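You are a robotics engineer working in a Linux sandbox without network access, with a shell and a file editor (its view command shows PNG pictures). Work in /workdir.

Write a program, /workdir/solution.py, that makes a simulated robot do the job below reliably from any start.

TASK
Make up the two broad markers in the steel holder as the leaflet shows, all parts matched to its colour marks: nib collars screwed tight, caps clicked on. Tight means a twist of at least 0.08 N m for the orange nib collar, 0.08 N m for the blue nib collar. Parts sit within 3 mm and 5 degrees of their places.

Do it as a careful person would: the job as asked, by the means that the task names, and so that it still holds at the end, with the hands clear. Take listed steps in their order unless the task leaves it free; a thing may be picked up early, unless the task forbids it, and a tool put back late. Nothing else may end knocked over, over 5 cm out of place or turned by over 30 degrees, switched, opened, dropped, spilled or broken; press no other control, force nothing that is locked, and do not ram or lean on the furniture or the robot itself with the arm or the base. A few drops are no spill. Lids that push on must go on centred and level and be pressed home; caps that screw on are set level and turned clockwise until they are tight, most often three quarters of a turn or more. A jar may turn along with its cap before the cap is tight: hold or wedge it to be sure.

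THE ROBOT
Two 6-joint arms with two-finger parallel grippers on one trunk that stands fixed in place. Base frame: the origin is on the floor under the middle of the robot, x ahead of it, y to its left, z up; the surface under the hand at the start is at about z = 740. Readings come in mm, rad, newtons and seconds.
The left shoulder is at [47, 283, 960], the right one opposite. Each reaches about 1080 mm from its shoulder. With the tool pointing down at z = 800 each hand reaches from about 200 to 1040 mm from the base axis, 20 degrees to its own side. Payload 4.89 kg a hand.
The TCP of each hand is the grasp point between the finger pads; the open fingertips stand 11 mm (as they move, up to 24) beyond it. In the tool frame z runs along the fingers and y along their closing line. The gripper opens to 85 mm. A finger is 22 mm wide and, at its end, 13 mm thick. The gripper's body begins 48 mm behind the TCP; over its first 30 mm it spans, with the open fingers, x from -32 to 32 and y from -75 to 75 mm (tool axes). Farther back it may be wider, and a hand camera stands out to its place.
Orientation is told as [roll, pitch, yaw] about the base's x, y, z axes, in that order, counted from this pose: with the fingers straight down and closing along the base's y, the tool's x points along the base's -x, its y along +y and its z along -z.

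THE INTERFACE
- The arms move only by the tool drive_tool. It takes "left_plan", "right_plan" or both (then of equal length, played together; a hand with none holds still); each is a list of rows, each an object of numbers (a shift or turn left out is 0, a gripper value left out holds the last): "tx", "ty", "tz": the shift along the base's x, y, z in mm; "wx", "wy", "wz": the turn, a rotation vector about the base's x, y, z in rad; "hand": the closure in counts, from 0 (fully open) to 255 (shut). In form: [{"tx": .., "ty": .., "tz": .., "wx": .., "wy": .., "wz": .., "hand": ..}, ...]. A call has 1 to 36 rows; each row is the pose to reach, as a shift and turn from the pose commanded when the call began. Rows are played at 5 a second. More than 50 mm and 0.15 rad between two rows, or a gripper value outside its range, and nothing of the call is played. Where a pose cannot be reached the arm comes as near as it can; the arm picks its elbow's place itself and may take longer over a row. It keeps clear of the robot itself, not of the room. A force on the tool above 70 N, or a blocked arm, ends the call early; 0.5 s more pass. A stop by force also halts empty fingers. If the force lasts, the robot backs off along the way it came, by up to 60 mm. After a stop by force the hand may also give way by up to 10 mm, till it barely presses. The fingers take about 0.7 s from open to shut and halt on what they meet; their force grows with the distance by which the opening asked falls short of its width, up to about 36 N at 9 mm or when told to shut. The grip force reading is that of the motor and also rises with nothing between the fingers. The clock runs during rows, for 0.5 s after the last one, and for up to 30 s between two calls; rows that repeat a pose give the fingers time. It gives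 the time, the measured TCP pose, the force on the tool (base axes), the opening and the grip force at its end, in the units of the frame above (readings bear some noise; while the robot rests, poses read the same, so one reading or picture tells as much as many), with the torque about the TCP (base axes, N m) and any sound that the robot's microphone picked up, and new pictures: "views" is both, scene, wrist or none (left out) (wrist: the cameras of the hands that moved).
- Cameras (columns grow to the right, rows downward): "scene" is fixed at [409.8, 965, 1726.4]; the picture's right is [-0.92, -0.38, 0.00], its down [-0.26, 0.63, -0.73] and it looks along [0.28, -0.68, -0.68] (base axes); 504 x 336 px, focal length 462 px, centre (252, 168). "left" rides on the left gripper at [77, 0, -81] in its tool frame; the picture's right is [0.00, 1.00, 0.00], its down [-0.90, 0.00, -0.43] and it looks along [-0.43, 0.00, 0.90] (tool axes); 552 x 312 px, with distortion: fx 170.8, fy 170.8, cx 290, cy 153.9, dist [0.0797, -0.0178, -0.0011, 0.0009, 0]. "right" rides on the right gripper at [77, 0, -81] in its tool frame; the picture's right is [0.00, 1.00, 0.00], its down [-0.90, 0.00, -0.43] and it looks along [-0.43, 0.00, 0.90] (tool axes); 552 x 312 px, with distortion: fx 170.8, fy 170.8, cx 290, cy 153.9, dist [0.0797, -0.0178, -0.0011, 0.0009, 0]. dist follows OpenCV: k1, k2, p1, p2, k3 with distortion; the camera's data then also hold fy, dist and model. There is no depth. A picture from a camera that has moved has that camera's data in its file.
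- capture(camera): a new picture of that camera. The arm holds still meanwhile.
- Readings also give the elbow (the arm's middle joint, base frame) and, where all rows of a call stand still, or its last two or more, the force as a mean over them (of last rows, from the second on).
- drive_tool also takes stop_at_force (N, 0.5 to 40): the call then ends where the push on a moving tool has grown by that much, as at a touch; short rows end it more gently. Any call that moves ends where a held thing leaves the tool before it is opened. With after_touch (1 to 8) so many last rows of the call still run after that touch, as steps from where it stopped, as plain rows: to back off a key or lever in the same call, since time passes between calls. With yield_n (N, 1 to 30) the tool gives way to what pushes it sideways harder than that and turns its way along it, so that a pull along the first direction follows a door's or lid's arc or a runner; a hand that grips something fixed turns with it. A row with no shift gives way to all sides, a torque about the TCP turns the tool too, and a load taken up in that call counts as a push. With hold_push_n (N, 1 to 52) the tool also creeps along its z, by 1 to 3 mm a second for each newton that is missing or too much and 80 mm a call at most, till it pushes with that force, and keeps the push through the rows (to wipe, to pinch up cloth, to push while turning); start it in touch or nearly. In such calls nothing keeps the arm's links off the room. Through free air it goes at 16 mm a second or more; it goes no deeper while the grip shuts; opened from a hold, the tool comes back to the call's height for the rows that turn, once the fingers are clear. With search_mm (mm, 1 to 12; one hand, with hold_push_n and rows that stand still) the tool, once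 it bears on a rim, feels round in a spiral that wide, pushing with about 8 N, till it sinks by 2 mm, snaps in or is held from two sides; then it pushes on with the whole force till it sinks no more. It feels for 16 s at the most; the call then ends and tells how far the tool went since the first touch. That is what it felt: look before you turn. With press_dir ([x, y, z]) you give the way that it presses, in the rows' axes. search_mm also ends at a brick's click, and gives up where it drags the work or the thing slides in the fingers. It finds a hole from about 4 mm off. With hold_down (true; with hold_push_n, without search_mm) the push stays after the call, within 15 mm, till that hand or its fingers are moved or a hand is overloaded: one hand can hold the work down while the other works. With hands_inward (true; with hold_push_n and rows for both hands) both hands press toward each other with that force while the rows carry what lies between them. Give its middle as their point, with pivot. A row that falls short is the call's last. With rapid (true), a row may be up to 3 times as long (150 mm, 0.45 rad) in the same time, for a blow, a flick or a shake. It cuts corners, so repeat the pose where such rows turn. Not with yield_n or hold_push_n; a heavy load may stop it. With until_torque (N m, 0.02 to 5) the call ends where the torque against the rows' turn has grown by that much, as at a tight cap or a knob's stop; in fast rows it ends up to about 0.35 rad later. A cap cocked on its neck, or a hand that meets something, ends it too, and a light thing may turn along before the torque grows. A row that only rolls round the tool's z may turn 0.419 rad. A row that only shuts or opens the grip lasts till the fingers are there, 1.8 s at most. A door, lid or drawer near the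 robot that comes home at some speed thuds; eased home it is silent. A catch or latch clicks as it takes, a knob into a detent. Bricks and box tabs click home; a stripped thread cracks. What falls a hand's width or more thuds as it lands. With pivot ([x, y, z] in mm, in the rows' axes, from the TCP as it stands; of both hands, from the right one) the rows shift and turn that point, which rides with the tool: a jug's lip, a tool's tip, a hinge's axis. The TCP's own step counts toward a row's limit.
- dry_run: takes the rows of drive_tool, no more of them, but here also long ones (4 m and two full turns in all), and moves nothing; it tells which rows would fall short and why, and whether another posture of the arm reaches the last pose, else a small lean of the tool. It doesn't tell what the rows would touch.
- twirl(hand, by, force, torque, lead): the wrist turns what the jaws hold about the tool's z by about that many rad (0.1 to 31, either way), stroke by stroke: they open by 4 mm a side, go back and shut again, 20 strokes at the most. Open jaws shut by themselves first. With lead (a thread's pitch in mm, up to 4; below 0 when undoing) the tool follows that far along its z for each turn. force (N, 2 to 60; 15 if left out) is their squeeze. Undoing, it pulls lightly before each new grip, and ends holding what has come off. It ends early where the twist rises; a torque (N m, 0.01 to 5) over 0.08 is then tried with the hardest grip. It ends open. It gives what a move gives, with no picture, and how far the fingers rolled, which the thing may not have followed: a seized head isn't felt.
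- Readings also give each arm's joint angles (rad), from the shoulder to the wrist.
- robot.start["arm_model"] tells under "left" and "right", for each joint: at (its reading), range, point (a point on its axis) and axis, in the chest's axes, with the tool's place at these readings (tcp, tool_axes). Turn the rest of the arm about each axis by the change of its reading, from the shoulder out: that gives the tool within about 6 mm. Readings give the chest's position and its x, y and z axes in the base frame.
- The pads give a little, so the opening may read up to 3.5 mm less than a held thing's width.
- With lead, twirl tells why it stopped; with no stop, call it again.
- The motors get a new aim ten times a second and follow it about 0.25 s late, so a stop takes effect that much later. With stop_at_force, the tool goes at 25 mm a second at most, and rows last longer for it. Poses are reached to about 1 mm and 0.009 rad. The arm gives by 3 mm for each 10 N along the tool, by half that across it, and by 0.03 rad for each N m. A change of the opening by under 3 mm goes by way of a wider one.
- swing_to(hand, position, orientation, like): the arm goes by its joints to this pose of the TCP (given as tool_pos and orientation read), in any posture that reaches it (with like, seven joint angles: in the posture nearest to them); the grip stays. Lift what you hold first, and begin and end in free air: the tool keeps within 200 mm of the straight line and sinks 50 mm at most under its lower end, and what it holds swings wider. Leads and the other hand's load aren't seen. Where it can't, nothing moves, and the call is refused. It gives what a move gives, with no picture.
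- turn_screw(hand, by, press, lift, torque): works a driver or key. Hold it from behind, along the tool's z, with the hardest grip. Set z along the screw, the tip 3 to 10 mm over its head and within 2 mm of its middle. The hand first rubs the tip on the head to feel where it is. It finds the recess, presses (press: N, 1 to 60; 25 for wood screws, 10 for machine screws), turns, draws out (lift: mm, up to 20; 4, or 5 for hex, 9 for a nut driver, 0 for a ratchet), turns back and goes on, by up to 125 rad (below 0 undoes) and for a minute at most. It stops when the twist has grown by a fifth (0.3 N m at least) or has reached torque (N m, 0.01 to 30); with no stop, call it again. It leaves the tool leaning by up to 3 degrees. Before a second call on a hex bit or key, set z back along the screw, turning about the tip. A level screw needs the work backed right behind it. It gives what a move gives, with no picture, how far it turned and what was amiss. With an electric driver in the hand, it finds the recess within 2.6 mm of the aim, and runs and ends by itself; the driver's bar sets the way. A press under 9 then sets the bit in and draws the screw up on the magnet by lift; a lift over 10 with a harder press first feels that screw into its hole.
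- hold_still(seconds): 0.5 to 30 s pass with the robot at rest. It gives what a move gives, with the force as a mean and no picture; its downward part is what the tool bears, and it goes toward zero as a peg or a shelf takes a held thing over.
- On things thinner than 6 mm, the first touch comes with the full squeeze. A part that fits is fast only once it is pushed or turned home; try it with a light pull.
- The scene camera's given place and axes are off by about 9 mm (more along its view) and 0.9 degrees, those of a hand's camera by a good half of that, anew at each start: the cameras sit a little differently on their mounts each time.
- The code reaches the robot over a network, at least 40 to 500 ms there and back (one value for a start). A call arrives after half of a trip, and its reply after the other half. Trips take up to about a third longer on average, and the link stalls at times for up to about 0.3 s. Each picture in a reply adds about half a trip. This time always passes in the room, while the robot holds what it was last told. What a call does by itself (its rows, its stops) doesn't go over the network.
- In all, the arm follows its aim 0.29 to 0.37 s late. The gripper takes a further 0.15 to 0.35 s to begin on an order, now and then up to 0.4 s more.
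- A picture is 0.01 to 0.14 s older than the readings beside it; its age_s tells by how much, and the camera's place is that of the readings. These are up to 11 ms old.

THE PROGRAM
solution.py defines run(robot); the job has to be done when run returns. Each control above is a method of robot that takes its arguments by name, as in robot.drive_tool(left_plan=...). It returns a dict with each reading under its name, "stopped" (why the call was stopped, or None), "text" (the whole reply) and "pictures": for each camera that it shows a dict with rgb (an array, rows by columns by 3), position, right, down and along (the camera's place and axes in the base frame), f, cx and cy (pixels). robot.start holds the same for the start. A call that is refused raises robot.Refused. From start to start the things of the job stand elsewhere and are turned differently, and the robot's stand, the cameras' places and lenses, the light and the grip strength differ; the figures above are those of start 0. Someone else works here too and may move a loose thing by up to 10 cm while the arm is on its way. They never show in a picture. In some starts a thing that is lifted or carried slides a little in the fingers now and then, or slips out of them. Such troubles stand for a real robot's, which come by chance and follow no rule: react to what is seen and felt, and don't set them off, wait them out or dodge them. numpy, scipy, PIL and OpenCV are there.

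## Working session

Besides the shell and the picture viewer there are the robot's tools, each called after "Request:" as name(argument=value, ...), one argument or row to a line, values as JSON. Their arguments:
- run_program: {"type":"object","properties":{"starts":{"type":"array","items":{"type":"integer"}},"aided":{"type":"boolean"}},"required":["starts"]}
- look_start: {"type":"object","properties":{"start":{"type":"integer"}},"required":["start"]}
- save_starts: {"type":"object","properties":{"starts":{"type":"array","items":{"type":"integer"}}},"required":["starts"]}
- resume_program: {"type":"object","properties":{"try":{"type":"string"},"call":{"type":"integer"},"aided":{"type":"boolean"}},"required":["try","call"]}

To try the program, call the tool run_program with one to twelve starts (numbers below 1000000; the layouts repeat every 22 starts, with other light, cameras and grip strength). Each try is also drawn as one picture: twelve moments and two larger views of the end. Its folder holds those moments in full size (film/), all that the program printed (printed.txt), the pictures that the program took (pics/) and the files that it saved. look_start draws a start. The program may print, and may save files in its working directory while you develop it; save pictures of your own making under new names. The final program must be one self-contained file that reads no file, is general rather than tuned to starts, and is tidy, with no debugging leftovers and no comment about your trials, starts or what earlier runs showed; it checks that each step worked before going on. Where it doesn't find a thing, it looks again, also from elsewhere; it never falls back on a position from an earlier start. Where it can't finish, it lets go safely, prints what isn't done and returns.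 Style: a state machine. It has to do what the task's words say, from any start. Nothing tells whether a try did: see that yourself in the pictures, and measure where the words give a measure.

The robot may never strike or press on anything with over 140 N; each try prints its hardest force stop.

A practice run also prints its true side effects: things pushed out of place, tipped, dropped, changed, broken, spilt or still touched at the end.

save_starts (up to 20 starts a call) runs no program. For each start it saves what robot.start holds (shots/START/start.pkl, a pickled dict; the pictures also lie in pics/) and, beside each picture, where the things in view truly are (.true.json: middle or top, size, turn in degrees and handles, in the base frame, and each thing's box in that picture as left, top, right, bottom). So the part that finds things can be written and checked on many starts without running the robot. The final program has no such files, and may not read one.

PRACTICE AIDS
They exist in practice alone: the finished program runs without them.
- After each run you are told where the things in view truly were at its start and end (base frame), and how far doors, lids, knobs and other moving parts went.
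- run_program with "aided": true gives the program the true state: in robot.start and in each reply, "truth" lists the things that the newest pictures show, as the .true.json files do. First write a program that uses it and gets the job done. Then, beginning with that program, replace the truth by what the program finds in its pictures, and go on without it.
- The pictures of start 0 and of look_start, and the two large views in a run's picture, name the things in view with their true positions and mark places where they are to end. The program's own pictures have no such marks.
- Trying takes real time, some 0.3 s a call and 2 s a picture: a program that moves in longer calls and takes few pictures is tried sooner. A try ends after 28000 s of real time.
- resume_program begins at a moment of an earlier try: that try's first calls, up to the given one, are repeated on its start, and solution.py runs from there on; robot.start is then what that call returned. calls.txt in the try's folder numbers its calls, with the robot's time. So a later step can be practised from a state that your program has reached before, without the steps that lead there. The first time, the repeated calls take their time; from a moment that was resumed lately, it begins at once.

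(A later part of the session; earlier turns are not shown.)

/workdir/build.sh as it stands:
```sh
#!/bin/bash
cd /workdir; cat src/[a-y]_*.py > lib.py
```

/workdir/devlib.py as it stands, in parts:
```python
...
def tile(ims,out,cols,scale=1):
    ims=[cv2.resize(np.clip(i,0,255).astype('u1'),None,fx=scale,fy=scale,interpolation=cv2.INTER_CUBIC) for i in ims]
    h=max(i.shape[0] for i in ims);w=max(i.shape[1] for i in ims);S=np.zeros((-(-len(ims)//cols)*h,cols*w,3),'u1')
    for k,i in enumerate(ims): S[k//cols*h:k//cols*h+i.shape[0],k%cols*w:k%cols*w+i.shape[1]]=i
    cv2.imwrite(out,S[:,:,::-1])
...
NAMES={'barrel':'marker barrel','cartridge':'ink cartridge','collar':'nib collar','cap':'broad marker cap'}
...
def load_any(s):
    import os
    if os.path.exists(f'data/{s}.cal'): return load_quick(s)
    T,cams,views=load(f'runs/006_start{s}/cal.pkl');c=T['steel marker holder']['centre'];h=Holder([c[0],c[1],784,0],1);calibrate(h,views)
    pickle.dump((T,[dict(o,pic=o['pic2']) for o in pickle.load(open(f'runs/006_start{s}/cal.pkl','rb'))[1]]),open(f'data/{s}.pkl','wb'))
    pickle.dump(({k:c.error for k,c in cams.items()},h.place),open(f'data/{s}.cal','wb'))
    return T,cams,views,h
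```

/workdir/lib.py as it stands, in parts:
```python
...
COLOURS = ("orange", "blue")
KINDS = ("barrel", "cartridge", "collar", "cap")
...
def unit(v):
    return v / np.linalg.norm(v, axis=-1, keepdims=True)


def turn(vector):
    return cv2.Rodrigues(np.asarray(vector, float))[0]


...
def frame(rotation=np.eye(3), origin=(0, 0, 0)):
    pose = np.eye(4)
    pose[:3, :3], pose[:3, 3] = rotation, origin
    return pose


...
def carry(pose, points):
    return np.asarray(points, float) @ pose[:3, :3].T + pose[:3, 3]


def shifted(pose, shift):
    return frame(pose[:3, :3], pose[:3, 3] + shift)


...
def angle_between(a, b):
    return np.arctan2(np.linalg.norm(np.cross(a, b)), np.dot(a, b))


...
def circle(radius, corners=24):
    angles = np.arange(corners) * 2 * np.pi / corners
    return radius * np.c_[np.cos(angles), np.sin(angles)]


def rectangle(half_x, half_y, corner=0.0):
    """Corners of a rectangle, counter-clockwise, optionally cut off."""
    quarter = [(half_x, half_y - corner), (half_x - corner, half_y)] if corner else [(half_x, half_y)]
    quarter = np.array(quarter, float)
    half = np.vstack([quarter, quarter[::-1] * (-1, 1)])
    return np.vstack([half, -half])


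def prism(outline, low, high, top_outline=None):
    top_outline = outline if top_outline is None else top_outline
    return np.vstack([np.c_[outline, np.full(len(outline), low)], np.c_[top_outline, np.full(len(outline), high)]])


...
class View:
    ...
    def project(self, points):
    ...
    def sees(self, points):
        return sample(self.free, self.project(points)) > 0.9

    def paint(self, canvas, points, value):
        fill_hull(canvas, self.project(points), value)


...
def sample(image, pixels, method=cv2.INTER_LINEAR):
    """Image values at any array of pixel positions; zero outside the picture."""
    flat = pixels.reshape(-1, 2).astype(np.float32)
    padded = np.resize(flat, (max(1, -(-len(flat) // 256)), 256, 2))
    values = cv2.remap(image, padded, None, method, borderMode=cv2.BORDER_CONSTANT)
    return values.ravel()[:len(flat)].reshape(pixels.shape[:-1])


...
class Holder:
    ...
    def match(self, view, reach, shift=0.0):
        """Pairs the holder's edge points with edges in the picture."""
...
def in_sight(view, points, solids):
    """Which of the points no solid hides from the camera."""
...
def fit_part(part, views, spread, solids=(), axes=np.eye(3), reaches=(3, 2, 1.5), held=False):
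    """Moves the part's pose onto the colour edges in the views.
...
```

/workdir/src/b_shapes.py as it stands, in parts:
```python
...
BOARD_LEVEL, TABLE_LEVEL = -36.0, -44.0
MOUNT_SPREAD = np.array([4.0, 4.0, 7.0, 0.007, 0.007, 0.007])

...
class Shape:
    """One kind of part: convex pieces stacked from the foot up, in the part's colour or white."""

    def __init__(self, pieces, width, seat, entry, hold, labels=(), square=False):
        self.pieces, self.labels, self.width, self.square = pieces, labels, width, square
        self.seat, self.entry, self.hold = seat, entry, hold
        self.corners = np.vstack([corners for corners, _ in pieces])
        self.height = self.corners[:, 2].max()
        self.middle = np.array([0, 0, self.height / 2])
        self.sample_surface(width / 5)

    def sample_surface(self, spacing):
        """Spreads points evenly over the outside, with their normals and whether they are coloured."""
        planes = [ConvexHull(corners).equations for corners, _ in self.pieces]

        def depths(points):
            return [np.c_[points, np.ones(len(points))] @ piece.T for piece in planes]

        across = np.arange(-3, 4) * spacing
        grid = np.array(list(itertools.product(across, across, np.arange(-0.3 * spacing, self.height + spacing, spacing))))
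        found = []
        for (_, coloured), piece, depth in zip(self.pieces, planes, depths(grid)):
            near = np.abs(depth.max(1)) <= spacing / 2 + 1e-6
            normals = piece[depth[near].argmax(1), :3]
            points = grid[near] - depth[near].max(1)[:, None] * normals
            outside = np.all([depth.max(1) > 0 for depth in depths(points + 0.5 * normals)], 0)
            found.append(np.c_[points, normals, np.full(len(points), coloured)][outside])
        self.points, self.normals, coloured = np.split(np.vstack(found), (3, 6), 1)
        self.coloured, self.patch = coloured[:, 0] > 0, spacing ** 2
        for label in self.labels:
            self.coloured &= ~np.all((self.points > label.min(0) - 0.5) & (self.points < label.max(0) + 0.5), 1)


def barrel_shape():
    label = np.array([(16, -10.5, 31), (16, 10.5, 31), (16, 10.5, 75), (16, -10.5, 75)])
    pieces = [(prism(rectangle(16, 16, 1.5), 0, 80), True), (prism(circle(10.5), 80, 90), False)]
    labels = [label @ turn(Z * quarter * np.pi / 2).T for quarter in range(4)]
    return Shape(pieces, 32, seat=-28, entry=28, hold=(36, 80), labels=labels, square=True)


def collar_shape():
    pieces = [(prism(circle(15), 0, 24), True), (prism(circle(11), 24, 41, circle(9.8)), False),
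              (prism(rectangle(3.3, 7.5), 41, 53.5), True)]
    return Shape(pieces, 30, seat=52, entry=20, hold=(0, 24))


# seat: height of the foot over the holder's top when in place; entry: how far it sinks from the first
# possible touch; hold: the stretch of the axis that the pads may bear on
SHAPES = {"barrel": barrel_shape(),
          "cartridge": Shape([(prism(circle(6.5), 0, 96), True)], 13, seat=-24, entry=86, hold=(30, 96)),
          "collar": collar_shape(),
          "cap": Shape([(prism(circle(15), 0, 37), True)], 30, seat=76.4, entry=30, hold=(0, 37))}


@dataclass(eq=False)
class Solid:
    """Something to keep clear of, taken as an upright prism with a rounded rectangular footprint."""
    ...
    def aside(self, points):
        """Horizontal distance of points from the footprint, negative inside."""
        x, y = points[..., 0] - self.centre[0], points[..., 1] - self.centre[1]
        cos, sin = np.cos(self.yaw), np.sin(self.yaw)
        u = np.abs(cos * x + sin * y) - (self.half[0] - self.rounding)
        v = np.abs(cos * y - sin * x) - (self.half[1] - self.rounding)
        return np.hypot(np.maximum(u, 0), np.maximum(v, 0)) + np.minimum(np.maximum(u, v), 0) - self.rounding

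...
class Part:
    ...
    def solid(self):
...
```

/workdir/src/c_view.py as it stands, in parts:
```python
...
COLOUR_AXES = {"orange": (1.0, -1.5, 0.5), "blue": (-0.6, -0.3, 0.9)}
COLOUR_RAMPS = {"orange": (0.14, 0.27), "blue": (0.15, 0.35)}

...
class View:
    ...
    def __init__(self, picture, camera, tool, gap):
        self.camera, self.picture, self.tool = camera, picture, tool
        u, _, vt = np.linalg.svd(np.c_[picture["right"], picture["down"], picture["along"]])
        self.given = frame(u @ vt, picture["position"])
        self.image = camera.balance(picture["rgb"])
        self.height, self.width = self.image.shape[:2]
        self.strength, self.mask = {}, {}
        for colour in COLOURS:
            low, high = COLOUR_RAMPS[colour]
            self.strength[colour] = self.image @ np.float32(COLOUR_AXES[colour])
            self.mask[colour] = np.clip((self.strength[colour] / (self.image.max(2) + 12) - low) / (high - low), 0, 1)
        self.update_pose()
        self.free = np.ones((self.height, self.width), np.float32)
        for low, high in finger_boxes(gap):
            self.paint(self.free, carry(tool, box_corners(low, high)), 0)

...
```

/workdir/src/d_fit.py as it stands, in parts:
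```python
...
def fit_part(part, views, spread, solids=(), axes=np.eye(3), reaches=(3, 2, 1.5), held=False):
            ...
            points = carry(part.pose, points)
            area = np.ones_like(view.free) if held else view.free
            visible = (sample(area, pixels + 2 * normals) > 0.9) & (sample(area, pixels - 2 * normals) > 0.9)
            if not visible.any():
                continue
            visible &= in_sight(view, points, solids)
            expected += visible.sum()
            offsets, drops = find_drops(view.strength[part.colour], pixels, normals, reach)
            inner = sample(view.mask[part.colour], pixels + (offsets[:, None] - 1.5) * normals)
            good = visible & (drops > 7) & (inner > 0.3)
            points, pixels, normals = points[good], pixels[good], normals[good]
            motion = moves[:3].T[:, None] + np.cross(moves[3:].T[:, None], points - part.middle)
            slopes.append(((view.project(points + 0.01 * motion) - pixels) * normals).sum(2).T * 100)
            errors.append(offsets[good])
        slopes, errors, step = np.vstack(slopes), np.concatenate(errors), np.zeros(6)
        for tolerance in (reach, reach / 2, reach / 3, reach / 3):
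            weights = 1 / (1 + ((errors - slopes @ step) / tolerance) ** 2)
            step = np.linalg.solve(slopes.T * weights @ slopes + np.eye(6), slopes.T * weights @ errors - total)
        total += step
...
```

View /workdir/tmp/a.png

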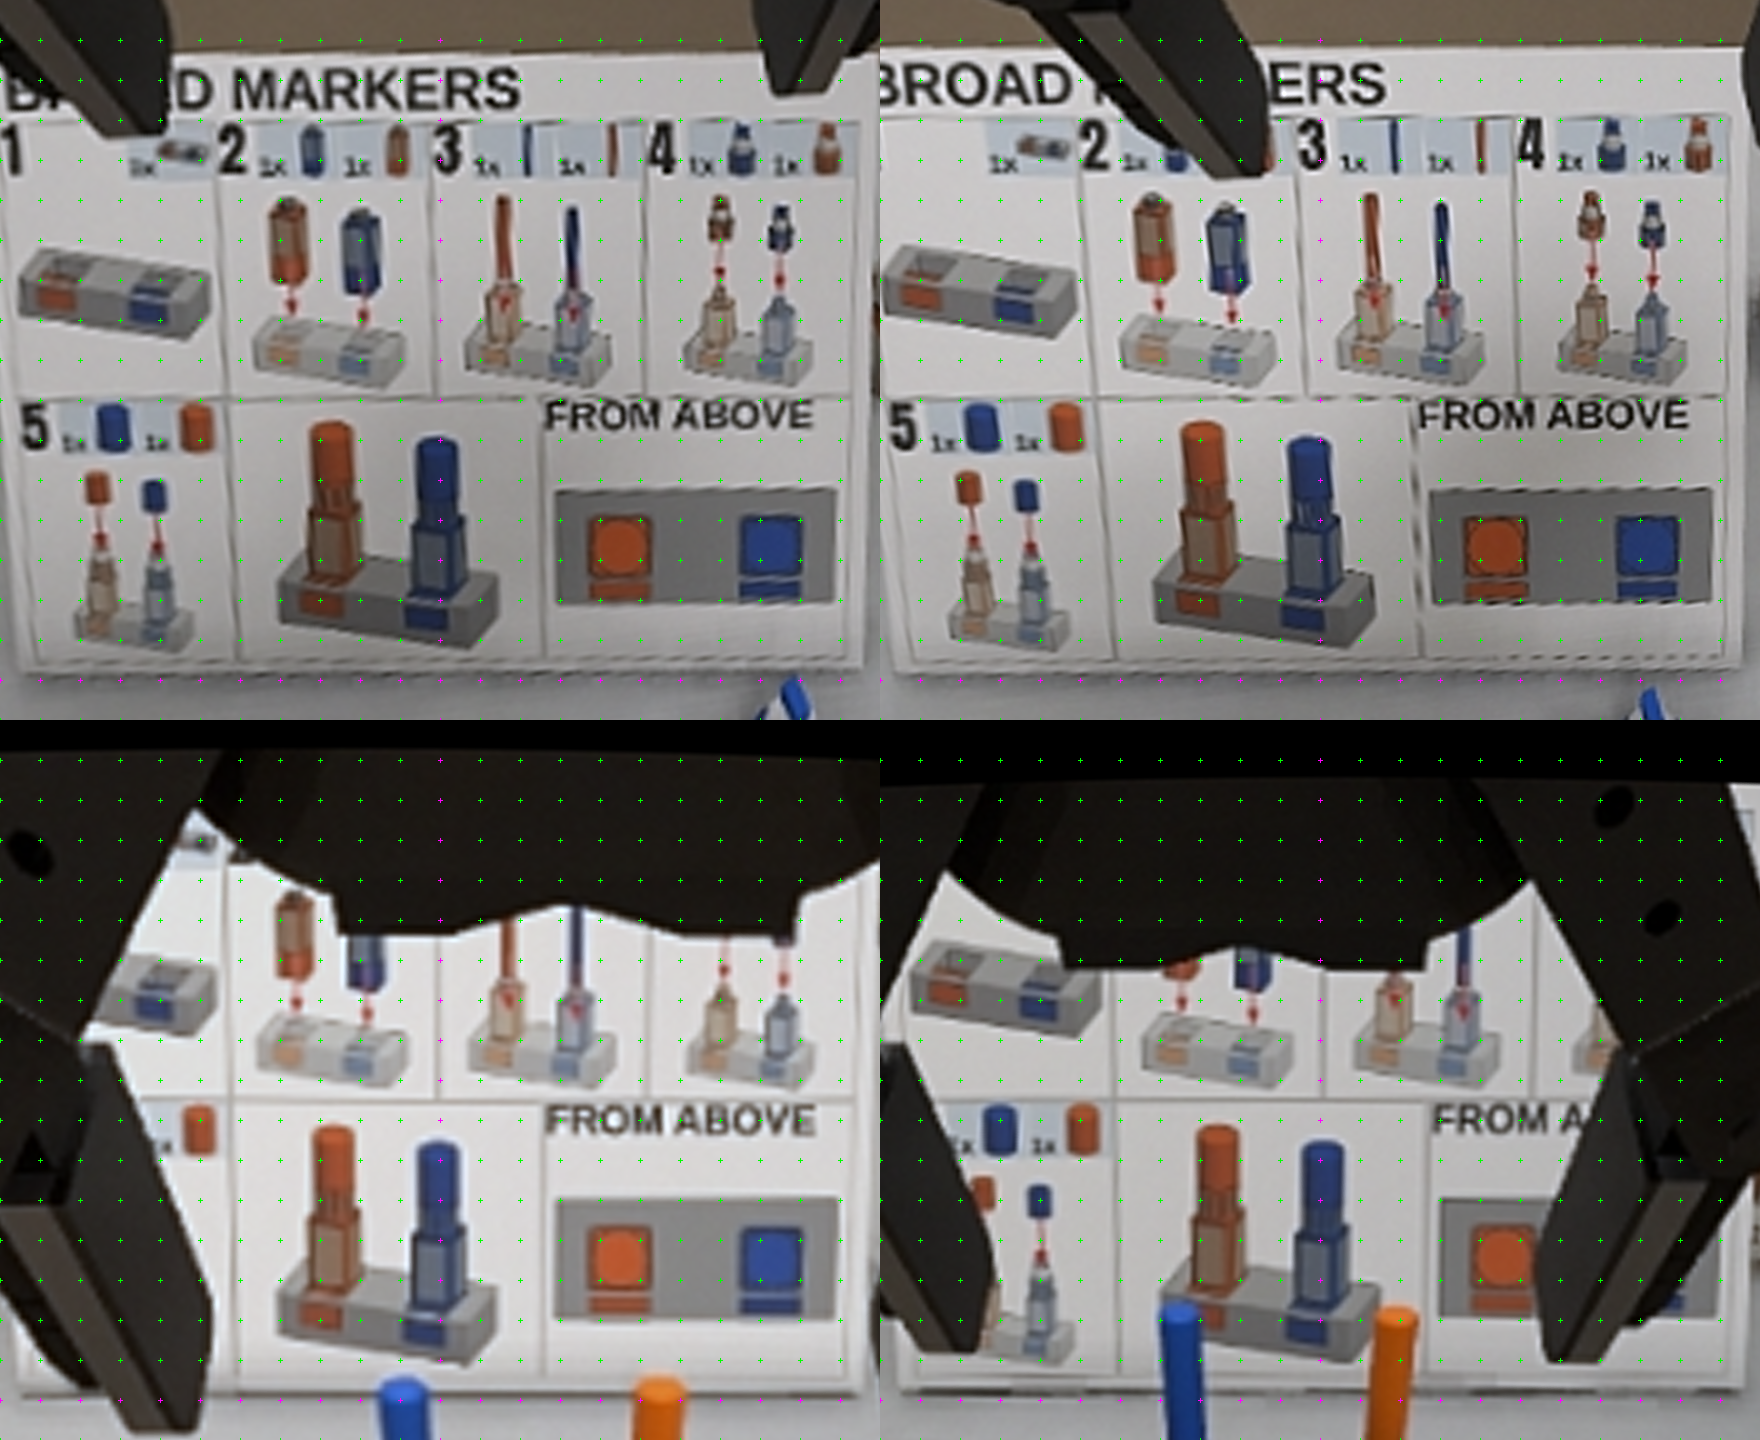

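```bash
cd /workdir && python3 - <<'EOF'
s=open('src/b_shapes.py').read()
a=s.index('def barrel_shape');b=s.index('@dataclass(eq=False)\nclass Solid')
s=s[:a]+'''def barrel_shape():
    label = np.array([(15.6, -10.1, 32.7), (15.6, 10.1, 32.7), (15.6, 10.1, 75.2), (15.6, -10.1, 75.2)])
    pieces = [(prism(rectangle(15.6, 15.6, 2), 0.5, 80.3), True), (prism(circle(9.7), 80.3, 90), False)]
    labels = [label @ turn(Z * quarter * np.pi / 2).T for quarter in range(4)]
    return Shape(pieces, 32, seat=-28, entry=28, hold=(34, 80), labels=labels, square=True)


def collar_shape():
    pieces = [(prism(circle(14.2), 0, 24.6, circle(14.7)), True), (prism(circle(10.9), 24.6, 41.3, circle(10.3)), False),
              (prism(rectangle(2.8, 7.3), 41.3, 54), True)]
    return Shape(pieces, 30, seat=52, entry=20, hold=(0, 24), leans=(0, 90, 111))


# seat: height of the foot over the holder's top when in place; entry: how far it sinks from the first
# possible touch; hold: the stretch of the axis that the pads may bear on; leans: how it can come to rest
SHAPES = {"barrel": barrel_shape(),
          "cartridge": Shape([(prism(circle(6.3), 0, 95.5), True)], 13, seat=-24, entry=86, hold=(30, 96)),
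          "collar": collar_shape(),
          "cap": Shape([(prism(circle(14.7), 0.3, 37), True)], 30, seat=76.4, entry=30, hold=(0, 37))}


'''+s[b:]
s=s.replace("def __init__(self, pieces, width, seat, entry, hold, labels=(), square=False):","def __init__(self, pieces, width, seat, entry, hold, labels=(), square=False, leans=(0, 90)):")
s=s.replace("self.seat, self.entry, self.hold = seat, entry, hold","self.seat, self.entry, self.hold, self.leans = seat, entry, hold, np.radians(leans)")
s=s.replace("self.sample_surface(width / 5)","self.sample_surface(6.5 if width > 20 else 4.5)")
s=s.replace('''@dataclass(eq=False)
class Part:''','''class Leaflet(Solid):
    """The leaflet on its stand; its face leans back from the near side of the footprint."""

    def distance(self, points):
        ahead = (points[..., :2] - self.centre[:2]) @ (np.cos(self.yaw), np.sin(self.yaw)) + self.half[0]
        face = (points[..., 2] - self.centre[2]) * np.sin(LEAFLET_LEAN) - ahead * np.cos(LEAFLET_LEAN)
        return np.maximum(super().distance(points), face)


@dataclass(eq=False)
class Part:''')
s=s.replace("MOUNT_SPREAD =",'''BLOCK_X, BLOCK_LEVEL, SLOT_Y, SLOT_LEVEL = 115.0, -10.0, 32.0, -34.0
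LEAFLET_HALF, LEAFLET_HEIGHT, LEAFLET_LEAN = (97.0, 212.0), 267.0, np.radians(30)
LEAFLET_PRINT = {"orange": [(-90, 69), (51, 116), (51, 100), (58, 40), (117, 129), (69, 204)],
                 "blue": [(-164, 69), (0, 109), (0, 93), (6, 33), (157, 128), (35, 199)]}
MOUNT_SPREAD =''')
open('src/b_shapes.py','w').write(s)
EOF
cat > src/e_scene.py <<'EOF'


# ---------------------------------------------------------------- the workplace

def spin_about_z(points, yaws):
    """The points turned about z by each of the yaws: an array of yaws by points by 3."""
    cos, sin = np.cos(yaws)[:, None], np.sin(yaws)[:, None]
    x, y, z = points.T
    return np.stack([cos * x - sin * y, sin * x + cos * y, z + 0 * cos], -1)


class Scene:
    """What is known about the things on the table."""

    def __init__(self, holder):
        self.holder, self.leaflet = holder, None
        self.parts = [Part(colour, kind) for kind in KINDS for colour in COLOURS]
        self.random = np.random.default_rng(1)

    def part(self, colour, kind):
        return next(part for part in self.parts if (part.colour, part.kind) == (colour, kind))

    def missing(self):
        return [part for part in self.parts if part.pose is None]

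    def fixtures(self):
        boxes = [(0, (3000, 3000), TABLE_LEVEL), (40, (130, 230), BOARD_LEVEL), (0, (39, 82), BOARD_LEVEL + 9),
                 (0, (31, 74), 0), (BLOCK_X, (17, 60), BLOCK_LEVEL)]
        place, pose = self.holder.place, self.holder.pose
        return [Solid(carry(pose, (x, 0, 0)), place[3], half, place[2] + top) for x, half, top in boxes]

    def solids(self, without=()):
        parts = [part.solid() for part in self.parts if part.pose is not None and part not in without]
        return self.fixtures() + parts + ([self.leaflet] if self.leaflet else [])

    def level(self, points):
        """The height of what a thing at these places would rest on."""
        return np.max([np.where(solid.aside(points) < 0, solid.top, 0) for solid in self.fixtures()], 0)

    def slots(self):
        return [self.holder.pose @ frame(origin=(BLOCK_X, y, SLOT_LEVEL)) for y in (SLOT_Y, -SLOT_Y)]

    def find_leaflet(self, views):
        """Searches behind the board for the place where the leaflet's coloured drawings match."""
        best = np.array([*carry(self.holder.pose, (330, 0, 0))[:2], self.holder.place[3]])
        table, lean = self.holder.place[2] + TABLE_LEVEL, LEAFLET_LEAN
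        for steps, counts in (((10, 10, 0.07), (15, 28, 8)), ((3, 3, 0.02), (4, 4, 4))):
            places = best + steps * np.array(list(itertools.product(*(range(-n, n + 1) for n in counts))))
            score = 0.0
            for colour, spots in LEAFLET_PRINT.items():
                spots = np.array([(up * np.sin(lean), across, table + up * np.cos(lean)) for across, up in spots])
                points = spin_about_z(spots, places[:, 2]) + (places * (1, 1, 0))[:, None]
                hits, seen = 0.0, 0.5
                for view in views:
                    pixels = view.project(points)
                    hits = hits + sample(cv2.blur(view.mask[colour], (3, 3)) * view.free, pixels)
                    seen = seen + sample(view.free, pixels)
                score = score + (hits / seen).mean(1) / len(COLOURS)
            best = places[score.argmax()]
        if score.max() > 0.4:
            centre = np.array([*best[:2], table]) + turn(Z * best[2]) @ X * LEAFLET_HALF[0]
            self.leaflet = Leaflet(centre, best[2], LEAFLET_HALF, table + LEAFLET_HEIGHT)
        return score.max()

    def evidence(self, view, part):
        """Two maps: where the part's colour is seen and unexplained, and where the picture can tell."""
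        telling = view.free.copy()
        for other in self.parts:
            if other is not part and other.pose is not None:
                for corners, _ in other.shape.pieces:
                    view.paint(telling, carry(other.pose, corners), 0)
        for colour in COLOURS:
            if colour != part.colour:
                telling *= 1 - view.mask[colour]
        return view.mask[part.colour] * telling, telling

    def seeds(self, part, views, maps):
        """Places where the views agree that something of the part's colour rests."""
        grid = np.stack(np.meshgrid(np.arange(-230.0, 380, 5), np.arange(-620.0, 620, 5), [0.0]), -1)[:, :, 0]
        grid = carry(self.holder.pose, grid)
        grid[..., 2] = self.level(grid) + part.shape.width / 2
        hits, seen = 0.0, 1.0
        for view, (coloured, telling) in zip(views, maps):
            pixels = view.project(grid)
            hits, seen = hits + sample(coloured, pixels), seen + sample(telling, pixels)
        votes = cv2.GaussianBlur(hits / seen, (0, 0), part.shape.width / 25)
        if self.leaflet:
            votes[self.leaflet.distance(grid) < 0] = 0
        peaks = (votes > 0.2) & (votes >= cv2.dilate(votes, np.ones((9, 9))))
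        return grid[peaks][np.argsort(-votes[peaks])[:6]]

    def climb(self, part, seed, lean, views, maps):
        """The resting pose near a seed that agrees best with the colour maps, and its agreement."""
        shape = part.shape
        rest = frame(turn(Y * lean)) @ frame(origin=-15 * Z)
        rest = shifted(rest, -Z * carry(rest, shape.corners)[:, 2].min())
        places = np.c_[np.tile(seed[:2], (48, 1)), np.linspace(-np.pi, np.pi, 48, endpoint=False)]
        for size in (1.0, 1.0, 0.6, 0.35, 0.2):
            places[4:] += self.random.normal(size=(len(places) - 4, 3)) * size * (7, 7, 0.25)
            origins = np.c_[places[:, :2], self.level(places)]
            points = spin_about_z(carry(rest, shape.points), places[:, 2]) + origins[:, None]
            normals = spin_about_z(shape.normals @ rest[:3, :3].T, places[:, 2])
            gain, area = 0.0, 300.0
            for view, (coloured, telling) in zip(views, maps):
                facing = np.maximum((normals * unit(view.eye - origins)[:, None]).sum(2), 0) * shape.patch
                pixels = view.project(points)
                hits, seen = sample(coloured, pixels), sample(telling, pixels)
                gain = gain + (facing * np.where(shape.coloured, 2 * hits - seen, -0.7 * hits)).sum(1)
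                area = area + (facing * shape.coloured * (0.75 * seen + 0.25)).sum(1)
            order = np.argsort(-gain / area)
            pose = frame(turn(Z * places[order[0], 2]), origins[order[0]]) @ rest
            places = np.tile(places[order[:4]], (10, 1))
        return (gain / area)[order[0]], pose

    def find_part(self, part, views):
        """Searches the whole table for a part; sets its pose if one place fits well."""
        part.pose = None
        solids = self.solids()
        maps = [self.evidence(view, part) for view in views]
        guesses = [(1.0, slot) for slot in self.slots()] if part.kind == "cartridge" else []
        best, best_share = None, 0.5
        for searching in (False, True):
            for seed in self.seeds(part, views, maps) if searching else ():
                useful = [k for k, view in enumerate(views) if view.sees(seed) and in_sight(view, seed[None], solids)[0]]
                useful = sorted(useful, key=lambda k: np.linalg.norm(views[k].eye - seed))
                useful = useful[::max(1, len(useful) // 4)]
                guesses += [self.climb(part, seed, lean, [views[k] for k in useful], [maps[k] for k in useful])
                            for lean in part.shape.leans if useful]
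            for agreement, pose in sorted(guesses, key=lambda guess: -guess[0])[:4]:
                trial = Part(part.colour, part.kind, pose)
                share = self.refine(trial, views, solids) if agreement > 0.1 else 0.0
                TRACE and print('   ', part, '%.2f %.2f' % (agreement, share), trial.middle, trial.axis)
                if share > best_share:
                    best, best_share = trial.pose, share
            if best is not None:
                break
            guesses = []
        part.pose = best

    def refine(self, part, views, solids):
        """Fits a loose part in all its freedoms, then lets it rest; returns the share of its edges that fit."""
        views = sorted([view for view in views if view.sees(carry(part.pose, part.shape.corners)).mean() > 0.3],
                       key=lambda view: np.linalg.norm(view.eye - part.middle))[:8]
        share, count = fit_part(part, views, (6, 6, 2, 0.1, 0.1, 0.3), solids, reaches=(4, 3, 2, 1.5))
        return share * count / (count + 8)
EOF
echo "TRACE=0" > src/y_dev.py
./build.sh
cat > t5.py <<'EOF'
from devlib import *
import lib,sys
lib.TRACE=len(sys.argv)>1
for s in map(int,sys.argv[1:] or (1,13,0,2,3,4,7,9)):
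    T,cams,views,h=load_any(s)
    sc=Scene(h);t0=time.time();q=sc.find_leaflet(views);t=T.get('broad marker leaflet')
    print(s,'leaflet %.2f'%q,sc.leaflet and (sc.leaflet.centre,round(np.degrees(sc.leaflet.yaw)-90)),t and (t['centre'],t['yaw']),'%.1f'%(time.time()-t0))
    for p in sorted(sc.parts,key=lambda p:p.kind!='cartridge'):
        t0=time.time();sc.find_part(p,views);t=T.get(p.colour+' '+NAMES[p.kind])
        if p.pose is None: print('  MISSING',p,t and t['centre']);continue
        print('  ',p,p.middle-t['centre'] if t else p.middle,'tilt %.0f'%np.degrees(angle_between(p.axis,Z)),t and t['tilt'],'%.1f'%(time.time()-t0))
    pickle.dump(([p.pose for p in sc.parts],sc.leaflet),open(f'data/{s}.parts','wb'))
EOF
python3 t5.py
```

```text
1 leaflet 0.74 (array([1117.77,  171.88,  739.79]), -101) None 1.9
   orange cartridge [-0.03 -0.99 -0.5 ] tilt 0 0 0.4
   blue cartridge [-0.02 -0.85 -0.84] tilt 0 0 0.4
   orange barrel [-0.51 -0.17  0.74] tilt 0 0 1.6
   blue barrel [ 1.07 -0.08  0.37] tilt 0 0 1.8
   orange collar [-0.31 -1.38  0.53] tilt 1 0 1.7
   blue collar [-0.66 -1.13  0.12] tilt 1 0 1.8
   orange cap [-0.62 -0.16  0.87] tilt 0 0 0.8
   blue cap [ 0.29 -0.86  0.29] tilt 4 0 1.0
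13 leaflet 0.74 (array([1135.58,  105.61,  739.66]), -89) None 1.7
   orange cartridge [-0.02 -1.11 -0.6 ] tilt 0 0 0.3
   blue cartridge [-0.1  -0.84 -0.7 ] tilt 0 0 0.4
   orange barrel [ 0.09 -1.92  0.24] tilt 91 90 1.9
   blue barrel [-0.14 -0.61 -0.18] tilt 0 0 1.9
   orange collar [-0.39 -1.    0.44] tilt 0 0 1.5
   blue collar [-0.03 -1.2   0.19] tilt 1 0 1.4
   orange cap [-0.66 -1.16  0.53] tilt 1 0 0.8
   blue cap [0.01 0.61 0.13] tilt 98 89 0.8
0 leaflet 0.71 (array([1078.51,  109.08,  739.5 ]), -98) ([1078.0, 108.0, 873.0], -99.0) 1.2
   orange cartridge [-0.24  0.59 -0.86] tilt 0 0 0.4
   blue cartridge [-0.13  0.86 -1.26] tilt 0 0 0.6
   orange barrel [0.01 1.46 0.57] tilt 91 90 1.6
   blue barrel [-0.28  0.09 -0.37] tilt 0 0 1.8
   orange collar [-0.47  0.87  1.76] tilt 3 0 1.4
   blue collar [-1.34  1.36  0.83] tilt 1 0 1.4
   orange cap [-0.12  0.85  0.06] tilt 1 0 0.8
   blue cap [-0.88  0.77  1.41] tilt 3 0 0.6
2 leaflet 0.78 (array([1080.11,  -39.46,  740.23]), -88) ([1075.0, -38.0, 873.0], -88.0) 1.1
   orange cartridge [0.13 0.03 0.42] tilt 0 0 0.3
   blue cartridge [ 0.53  0.14 -0.19] tilt 0 0 0.3
   orange barrel [0.58 0.42 1.1 ] tilt 0 0 1.6
   blue barrel [0.05 0.15 0.99] tilt 1 0 1.5
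   orange collar [0.27 0.07 0.14] tilt 1 0 1.5
  MISSING blue collar [787.0, -39.0, 775.0]
   orange cap [0.27 0.15 1.75] tilt 90 90 0.6
   blue cap [0.65 0.4  0.36] tilt 3 0 1.0
3 leaflet 0.73 (array([1162.67,   48.74,  739.95]), -92) ([1163.0, 49.0, 873.0], -92.0) 1.1
   orange cartridge [-0.24  0.1   0.07] tilt 0 0 0.3
   blue cartridge [ 0.14  0.51 -0.46] tilt 0 0 0.3
   orange barrel [-0.34  0.02  0.92] tilt 0 0 1.7
   blue barrel [-0.79  0.82  1.6 ] tilt 90 90 1.6
   orange collar [-0.06  0.04  1.58] tilt 0 0 1.4
   blue collar [ 0.04 -0.02 -0.05] tilt 1 0 1.4
   orange cap [-0.12  0.16  0.66] tilt 1 0 0.7
   blue cap [ 0.35 -0.71  0.13] tilt 90 90 0.7
4 leaflet 0.76 (array([1176.1 ,  170.01,  739.74]), -83) ([1178.0, 175.0, 873.0], -81.0) 1.2
   orange cartridge [ 0.24 -0.4  -0.69] tilt 0 0 0.4
   blue cartridge [-0.06 -0.6  -1.01] tilt 1 0 0.4
   orange barrel [0.18 0.51 0.58] tilt 92 90 1.2
   blue barrel [0.39 0.19 0.15] tilt 1 0 1.3
   orange collar [ 221.62 -416.57   14.33] tilt 108 90 1.0
  MISSING blue collar [932.0, 137.0, 775.0]
   orange cap [ 0.26 -0.87  0.43] tilt 1 0 1.0
   blue cap [-0.37 -0.09  0.45] tilt 2 0 0.8
7 leaflet 0.72 (array([1216.29,  -37.52,  739.2 ]), -91) ([1214.0, -36.0, 873.0], -91.0) 1.3
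   orange cartridge [-0.31 -0.48 -1.03] tilt 0 0 0.3
   blue cartridge [-0.37 -0.18 -1.44] tilt 0 0 0.3
   orange barrel [-0.24 -0.25  0.08] tilt 1 0 1.8
   blue barrel [-1.14  0.35  0.34] tilt 2 0 1.4
   orange collar [-0.56 -0.35 -0.48] tilt 1 0 1.3
   blue collar [-0.15 -2.4  -0.51] tilt 111 111 1.5
   orange cap [-0.57 -0.32  0.02] tilt 0 0 0.7
   blue cap [-0.86 -0.3   0.9 ] tilt 100 89 0.7
9 leaflet 0.72 (array([1135.41,   47.8 ,  739.55]), -88) ([1132.0, 47.0, 873.0], -89.0) 1.1
   orange cartridge [-0.07 -0.82 -0.75] tilt 0 0 0.4
   blue cartridge [-0.38 -0.54 -0.65] tilt 0 0 0.3
   orange barrel [-0.5  -0.43 -0.12] tilt 0 0 1.0
   blue barrel [0.37 0.11 0.49] tilt 91 90 1.2
   orange collar [ 22.17 -10.6    1.46] tilt 103 111 1.2
   blue collar [-0.12 -1.33 -0.44] tilt 2 0 1.4
   orange cap [-0.73 -0.49  0.4 ] tilt 1 0 0.7
   blue cap [-0.76  0.11  1.17] tilt 2 0 0.7
```

```bash
cd /workdir && python3 t5.py 2 4 9 | grep collar; cat > t6.py <<'EOF'
from devlib import *
ims=[]
for s,c in ((2,'blue'),(4,'blue'),(4,'orange'),(9,'orange')):
    T,cams,views,h=load_any(s);m=np.array(T[c+' nib collar']['centre']);print(T[c+' nib collar'])
    vs=sorted([v for v in views if v.sees(m)],key=lambda v:np.linalg.norm(v.eye-m))
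    print(len(vs));vs=(vs*4)[:8:2]
    for v in vs:
        px=tuple(map(float,v.project(m)))
        ims.append(cv2.getRectSubPix(np.clip(v.image,0,255).astype('u1'),(72,72),px));ims.append(cv2.getRectSubPix((np.stack([v.mask['orange'],0.2*v.free,v.mask['blue']],-1)*255).astype('u1'),(72,72),px))
tile(ims,'tmp/a.png',8,3)
EOF
python3 t6.py
```

```text
    orange collar 0.82 0.52 [580.12 -81.01 755.57] [-1.    0.08 -0.04]
    orange collar 0.74 0.53 [580.44 -80.97 755.11] [-0.99  0.08 -0.08]
    orange collar 0.48 0.83 [750.27 137.07 775.14] [ 0.01 -0.02  1.  ]
    orange collar 0.27 0.22 [605.08 -83.62 769.41] [-0.   -0.03  1.  ]
   orange collar [0.27 0.07 0.14] tilt 1 0 1.5
    blue collar 0.51 0.43 [892.6  185.11 768.93] [ 0.46  0.84 -0.3 ]
    blue collar 0.51 0.29 [896.67 163.43 758.65] [ 0.8 -0.6  0. ]
    blue collar 0.20 0.42 [886.12 173.41 775.24] [0.03 0.05 1.  ]
    blue collar 0.10 0.00 [788.71 -38.83 775.23] [0. 0. 1.]
  MISSING blue collar [787.0, -39.0, 775.0]
    orange collar 0.75 0.41 [935.69 -58.93 769.59] [ 0.6 -0.8 -0. ]
    orange collar 0.74 0.51 [933.62 -55.57 769.33] [ 0.58 -0.75 -0.31]
    orange collar 0.69 0.41 [694.35 348.29 751.98] [-0.99  0.11  0.01]
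    orange collar 0.54 0.35 [696.18 343.83 750.66] [-0.93 -0.07 -0.37]
   orange collar [ 221.62 -416.57   14.33] tilt 108 90 1.2
    blue collar 0.59 0.28 [677.73 146.88 770.33] [-0.82 -0.57 -0.03]
    blue collar 0.52 0.24 [683.75 140.67 767.17] [-0.38 -0.89 -0.24]
    blue collar 0.16 0.30 [692.98 152.48 776.66] [-0.05  0.05  1.  ]
    blue collar -0.05 0.00 [933.82 135.47 774.74] [0. 0. 1.]
  MISSING blue collar [932.0, 137.0, 775.0]
    orange collar 0.68 0.49 [893.65 267.63 752.74] [ 0.59  0.62 -0.51]
    orange collar 0.65 0.21 [ 634.35 -154.36  751.18] [ 0.86 -0.5  -0.07]
    orange collar 0.63 0.55 [899.17 261.4  754.46] [ 0.97 -0.06 -0.23]
    orange collar 0.62 0.42 [ 609.25 -157.41  760.77] [-0.74 -0.55 -0.38]
   orange collar [ 22.17 -10.6    1.46] tilt 103 111 1.2
    blue collar 0.75 0.28 [768.9  306.26 752.42] [-0.97  0.22  0.06]
    blue collar 0.71 0.41 [787.26 316.21 762.09] [0.28 0.96 0.01]
    blue collar 0.66 0.86 [ 801.88 -304.33  766.56] [-0.02  0.02  1.  ]
    blue collar 0.43 0.52 [782.07 298.63 768.57] [-0. -0.  1.]
   blue collar [-0.12 -1.33 -0.44] tilt 2 0 1.3
{'name': 'blue nib collar', 'centre': [787.0, -39.0, 775.0], 'size': [30.0, 30.0, 54.0], 'yaw': -173.0, 'tilt': 0, 'foot_top_z': [748.0, 802.0]}
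14
{'name': 'blue nib collar', 'centre': [932.0, 137.0, 775.0], 'size': [30.0, 30.0, 54.0], 'yaw': 179.0, 'tilt': 0, 'foot_top_z': [748.0, 802.0]}
13
{'name': 'orange nib collar', 'centre': [712.0, 361.0, 755.0], 'size': [30.0, 30.0, 54.0], 'yaw': -7.0, 'tilt': 90, 'foot_top_z': [734.0, 776.0]}
4
{'name': 'orange nib collar', 'centre': [877.0, 272.0, 753.0], 'size': [30.0, 30.0, 54.0], 'yaw': -154.0, 'tilt': 111, 'foot_top_z': [727.0, 779.0]}
11
```

View /workdir/tmp/a.png

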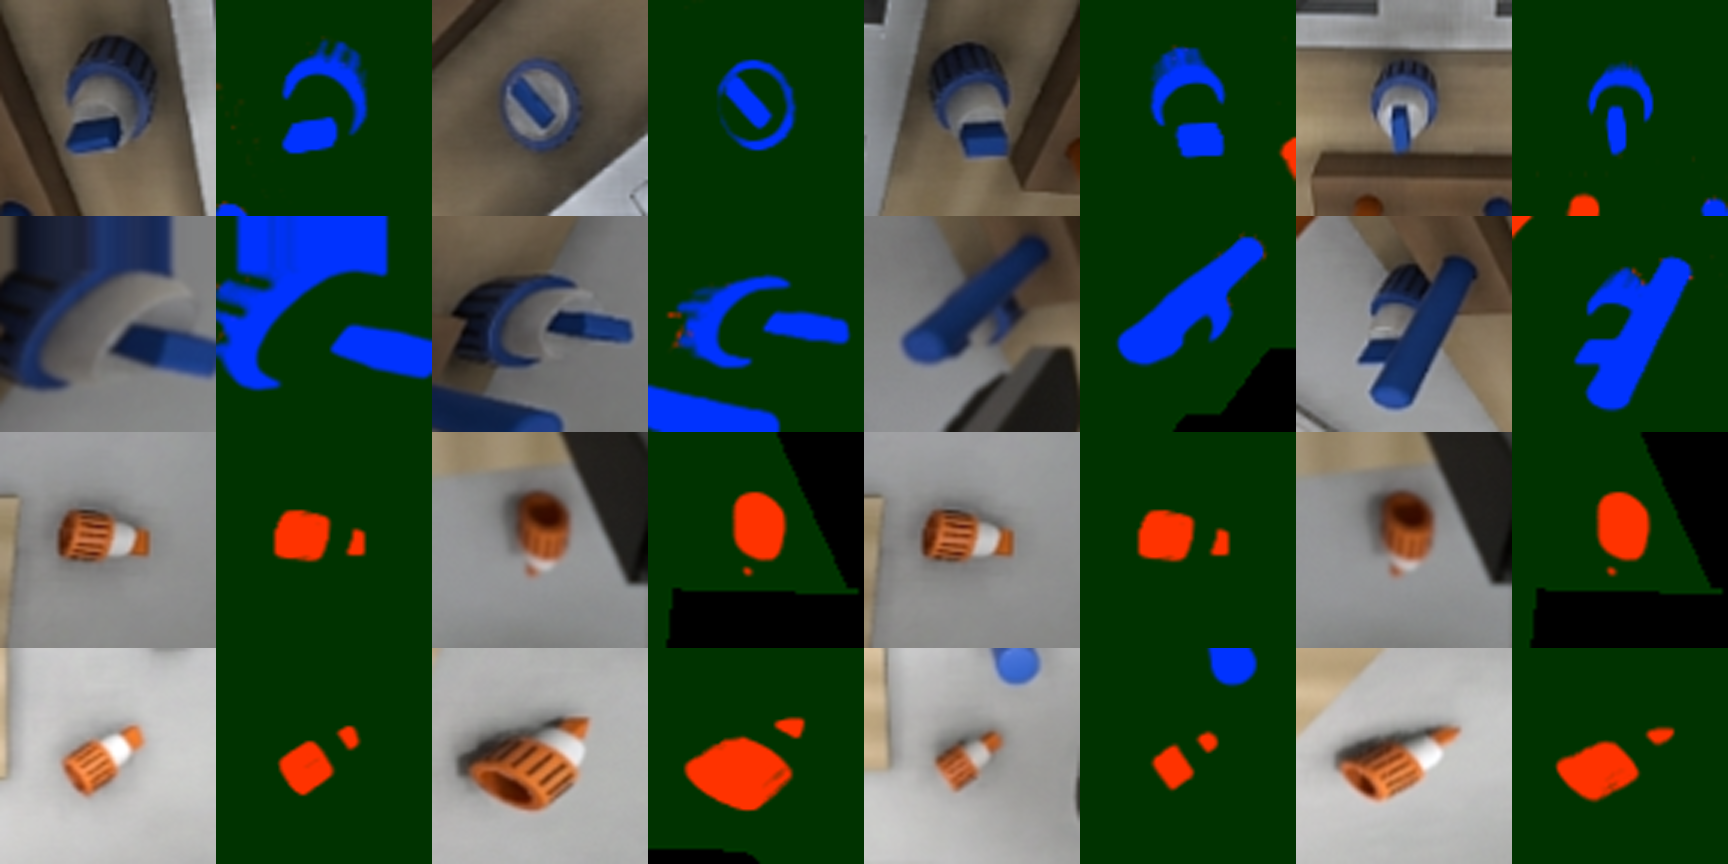

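```bash
cd /workdir && python3 - <<'EOF'
s=open('src/b_shapes.py').read()
s=s.replace('''            found.append(np.c_[points, normals, np.full(len(points), coloured)][outside])
        self.points, self.normals, coloured = np.split(np.vstack(found), (3, 6), 1)
        self.coloured, self.patch = coloured[:, 0] > 0, spacing ** 2
''','''            weight = 1 / outside.sum() ** 0.7 if coloured else 0.5 / outside.sum() ** 0.7
            found.append(np.c_[points, normals, np.full((len(points), 2), (coloured, weight))][outside])
        found = np.vstack(found)
        self.points, self.normals, self.coloured = found[:, :3], found[:, 3:6], found[:, 6] > 0
        self.weights = found[:, 7] / found[:, 7].sum()
''')
s=s.replace('"""Spreads points evenly over the outside, with their normals and whether they are coloured."""','"""Spreads points over the outside, with normals, colours and weights that favour small pieces."""')
open('src/b_shapes.py','w').write(s)
s=open('src/e_scene.py').read()
s=s.replace("* shape.patch","* shape.weights").replace("gain, area = 0.0, 300.0","gain, area = 0.0, 0.04")
s=s.replace('''            places[4:] += self.random.normal(size=(len(places) - 4, 3)) * size * (7, 7, 0.25)
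''','''            places[4:28] += self.random.normal(size=(24, 3)) * size * (7, 7, 0.4)
            places[28:, 2] += np.linspace(0.3, 6, 20)
''').replace("np.tile(places[order[:4]], (10, 1))","np.tile(places[order[:4]], (12, 1))").replace("(1.0, 1.0, 0.6, 0.35, 0.2)","(1.0, 1.0, 0.6, 0.4, 0.25, 0.15)")
s=s.replace("-15 * Z","-13 * Z")
s=s.replace('''        telling = view.free.copy()
''','''        telling = view.free * np.maximum(view.lit, view.mask[part.colour])
''')
open('src/e_scene.py','w').write(s)
s=open('src/c_view.py').read()
s=s.replace('''        self.strength, self.mask = {}, {}
''','''        self.lit = np.clip((self.image.max(2) - 40) / 30, 0, 1)
        self.strength, self.mask = {}, {}
''').replace('"blue": (0.15, 0.35)','"blue": (0.12, 0.30)')
open('src/c_view.py','w').write(s)
s=open('src/d_fit.py').read()
s=s.replace('''            inner = sample(view.mask[part.colour], pixels + (offsets[:, None] - 1.5) * normals)
            good = visible & (drops > 7) & (inner > 0.3)
''','''            inner = pixels + (offsets[:, None] - 1.5) * normals
            good = visible & (drops > 7) & (sample(view.mask[part.colour], inner) > 0.3 * sample(view.lit, inner) - 0.15)
''')
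s=s.replace("0.3 * sample(view.lit, inner) - 0.15","sample(view.lit, inner) - 0.7")
open('src/d_fit.py','w').write(s)
EOF
./build.sh; sed -i "s/key=lambda p:p.kind!='cartridge'/key=lambda p:('cartridge','barrel','cap','collar').index(p.kind)/" t5.py; python3 t5.py 2 4 9 7 | grep -E "collar|cap"
```

```text
    orange cap 0.92 0.97 [600.28 -82.85 755.74] [-1.    0.09  0.01]
    orange cap 0.66 0.41 [602.62 -83.01 759.11] [-0.18  0.15  0.97]
    orange cap 0.08 0.00 [750.17 136.7  766.43] [0. 0. 1.]
    orange cap 0.08 0.00 [752.06 142.73 762.93] [0.21 0.98 0.  ]
   orange cap [0.28 0.15 1.74] tilt 90 90 0.8
    blue cap 0.85 0.86 [885.69 172.49 766.26] [-0.04 -0.05  1.  ]
    blue cap 0.68 0.55 [888.52 175.52 763.71] [0.62 0.75 0.22]
    blue cap -0.03 0.00 [1057.22 -214.57  754.93] [0.12 0.99 0.  ]
    blue cap -0.12 0.00 [787.89 -39.9  766.43] [0. 0. 1.]
   blue cap [0.69 0.49 0.26] tilt 4 0 1.0
    orange collar 0.62 0.85 [750.26 137.24 774.9 ] [-0.   -0.02  1.  ]
    orange collar -0.00 0.00 [755.08 151.34 762.97] [ 0.29  0.89 -0.36]
    orange collar -0.01 0.00 [754.16 150.76 762.93] [0.28 0.96 0.  ]
    orange collar -0.27 0.00 [693.46   2.37 771.97] [ 0.01 -0.93 -0.36]
   orange collar [ 0.26  0.24 -0.1 ] tilt 1 0 0.8
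    blue collar 0.62 0.86 [787.37 -39.19 775.85] [-0. -0.  1.]
    blue collar -0.16 0.00 [806.52 -37.55 762.97] [ 0.93  0.11 -0.36]
    blue collar -0.17 0.00 [805.14 -34.34 762.93] [0.99 0.12 0.  ]
    blue collar -0.27 0.00 [1049.66 -229.45  754.93] [-0.2   0.98  0.  ]
   blue collar [ 0.37 -0.19  0.85] tilt 0 0 0.8
    orange cap 0.83 0.97 [925.28 -45.45 765.95] [-0.  0.  1.]
    orange cap 0.75 0.47 [927.79 -48.73 761.72] [ 0.65 -0.75  0.11]
    orange cap 0.49 0.33 [715.34 345.95 752.61] [ 0.99 -0.14  0.07]
    orange cap 0.33 0.55 [709.84 342.55 763.31] [ 0.12 -0.27  0.96]
   orange cap [ 0.28 -0.45 -0.05] tilt 0 0 0.9
    blue cap 0.75 0.87 [693.94 151.71 766.58] [ 0.01 -0.01  1.  ]
    blue cap 0.53 0.21 [688.9  152.55 759.28] [-0.91 -0.4   0.04]
    blue cap -0.22 0.00 [935.46 130.17 762.44] [0.14 0.99 0.  ]
    blue cap -0.25 0.00 [936.84 137.04 765.94] [0. 0. 1.]
   blue cap [-0.06 -0.29  0.58] tilt 0 0 0.8
    orange collar 0.60 0.85 [711.01 359.93 755.82] [ 0.12  0.99 -0.01]
    orange collar 0.56 0.86 [710.89 359.69 754.94] [ 0.1   0.99 -0.11]
    orange collar 0.10 0.00 [710.1  345.79 766.74] [0. 0. 1.]
    orange collar -0.41 0.00 [752.53 114.81 810.74] [0. 0. 1.]
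   orange collar [-1.11 -1.31 -0.06] tilt 96 90 0.7
    blue collar 0.44 0.73 [931.77 136.46 775.44] [-0.02 -0.02  1.  ]
    blue collar -0.24 0.00 [926.08 121.15 762.48] [-0.29 -0.89 -0.36]
    blue collar -0.24 0.00 [731.32  34.24 771.44] [-0.96  0.27  0.  ]
    blue collar -0.24 0.00 [949.23 129.67 762.44] [ 0.83 -0.56  0.  ]
   blue collar [-0.23 -0.54  0.44] tilt 1 0 0.8
    orange cap 0.72 0.91 [ 619.27 -149.55  758.32] [0.01 0.02 1.  ]
    orange cap 0.60 0.40 [886.46 269.28 753.61] [-0.89  0.46  0.03]
    orange cap 0.55 0.34 [ 615.83 -150.86  753.94] [-0.69 -0.71  0.1 ]
    orange cap 0.26 0.36 [880.26 255.   754.72] [0.   0.18 0.98]
   orange cap [-0.73 -0.55  0.32] tilt 1 0 0.9
    blue cap 0.87 0.91 [782.29 299.25 759.03] [-0.02 -0.05  1.  ]
    blue cap 0.76 0.59 [784.6  307.58 754.22] [0.29 0.93 0.24]
    blue cap 0.10 0.00 [ 800.94 -303.51  757.75] [0. 0. 1.]
    blue cap 0.07 0.00 [ 802.49 -309.59  754.25] [ 0.37 -0.93  0.  ]
   blue cap [-0.71  0.25  1.03] tilt 3 0 0.8
    orange collar 0.67 0.47 [890.43 275.48 751.88] [ 0.22  0.88 -0.42]
    orange collar 0.57 0.39 [894.03 278.12 752.28] [ 0.34  0.91 -0.25]
    orange collar 0.10 0.27 [885.14 264.82 772.79] [-0.2   0.11  0.97]
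    orange collar -0.48 0.00 [696.31   1.33 771.29] [ 0.17 -0.92 -0.36]
  MISSING orange collar [877.0, 272.0, 753.0]
    blue collar 0.80 0.88 [ 801.88 -304.3   766.54] [-0.02  0.02  1.  ]
    blue collar 0.15 0.18 [ 809.81 -326.62  757.64] [-0.6   0.8  -0.05]
    blue collar 0.12 0.39 [ 806.31 -315.84  751.68] [ 0.37 -0.92 -0.14]
    blue collar 0.10 0.00 [ 805.75 -317.46  754.25] [ 0.41 -0.91  0.  ]
   blue collar [-0.12 -1.3  -0.46] tilt 1 0 1.0
    orange cap 0.68 0.91 [885.42   2.68 765.99] [0. 0. 1.]
    orange cap 0.61 0.47 [885.6    3.09 765.22] [0.78 0.58 0.24]
    orange cap 0.05 0.00 [795.93  85.37 765.4 ] [0. 0. 1.]
    orange cap 0.03 0.00 [797.95  91.65 761.9 ] [0.01 1.   0.  ]
   orange cap [-0.58 -0.32 -0.01] tilt 0 0 0.9
    blue cap 0.83 0.85 [856.13 176.97 755.72] [ 0.07  0.98 -0.16]
    blue cap 0.48 0.70 [1001.58 -227.61  754.05] [ 0.86 -0.29 -0.42]
    blue cap 0.48 0.59 [856.73 177.42 752.38] [-0.31  0.09  0.95]
    blue cap 0.29 0.53 [ 991.46 -222.26  750.65] [-0.02 -0.07  1.  ]
   blue cap [-0.87 -0.03  0.72] tilt 99 89 1.3
    orange collar 0.64 0.90 [795.4   85.76 774.38] [-0.   -0.01  1.  ]
    orange collar -0.01 0.00 [798.81 100.16 761.94] [ 0.15  0.92 -0.36]
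    orange collar -0.01 0.00 [809.88  93.41 761.9 ] [0.68 0.73 0.  ]
    orange collar -0.46 0.00 [742.56 -21.57 770.94] [ 0.02  0.93 -0.36]
   orange collar [-0.6  -0.24 -0.62] tilt 1 0 0.8
    blue collar 0.70 0.75 [1008.69 -227.21  752.93] [ 0.92 -0.19 -0.35]
    blue collar 0.52 0.76 [1009.06 -227.74  752.9 ] [ 0.92 -0.2  -0.34]
    blue collar -0.00 0.00 [1003.09 -229.85  766.2 ] [0. 0. 1.]
    blue collar -0.35 0.00 [ 742.34 -103.05  770.94] [-0.07  0.93 -0.36]
   blue collar [ 0.06 -2.74 -0.1 ] tilt 110 111 1.0
```

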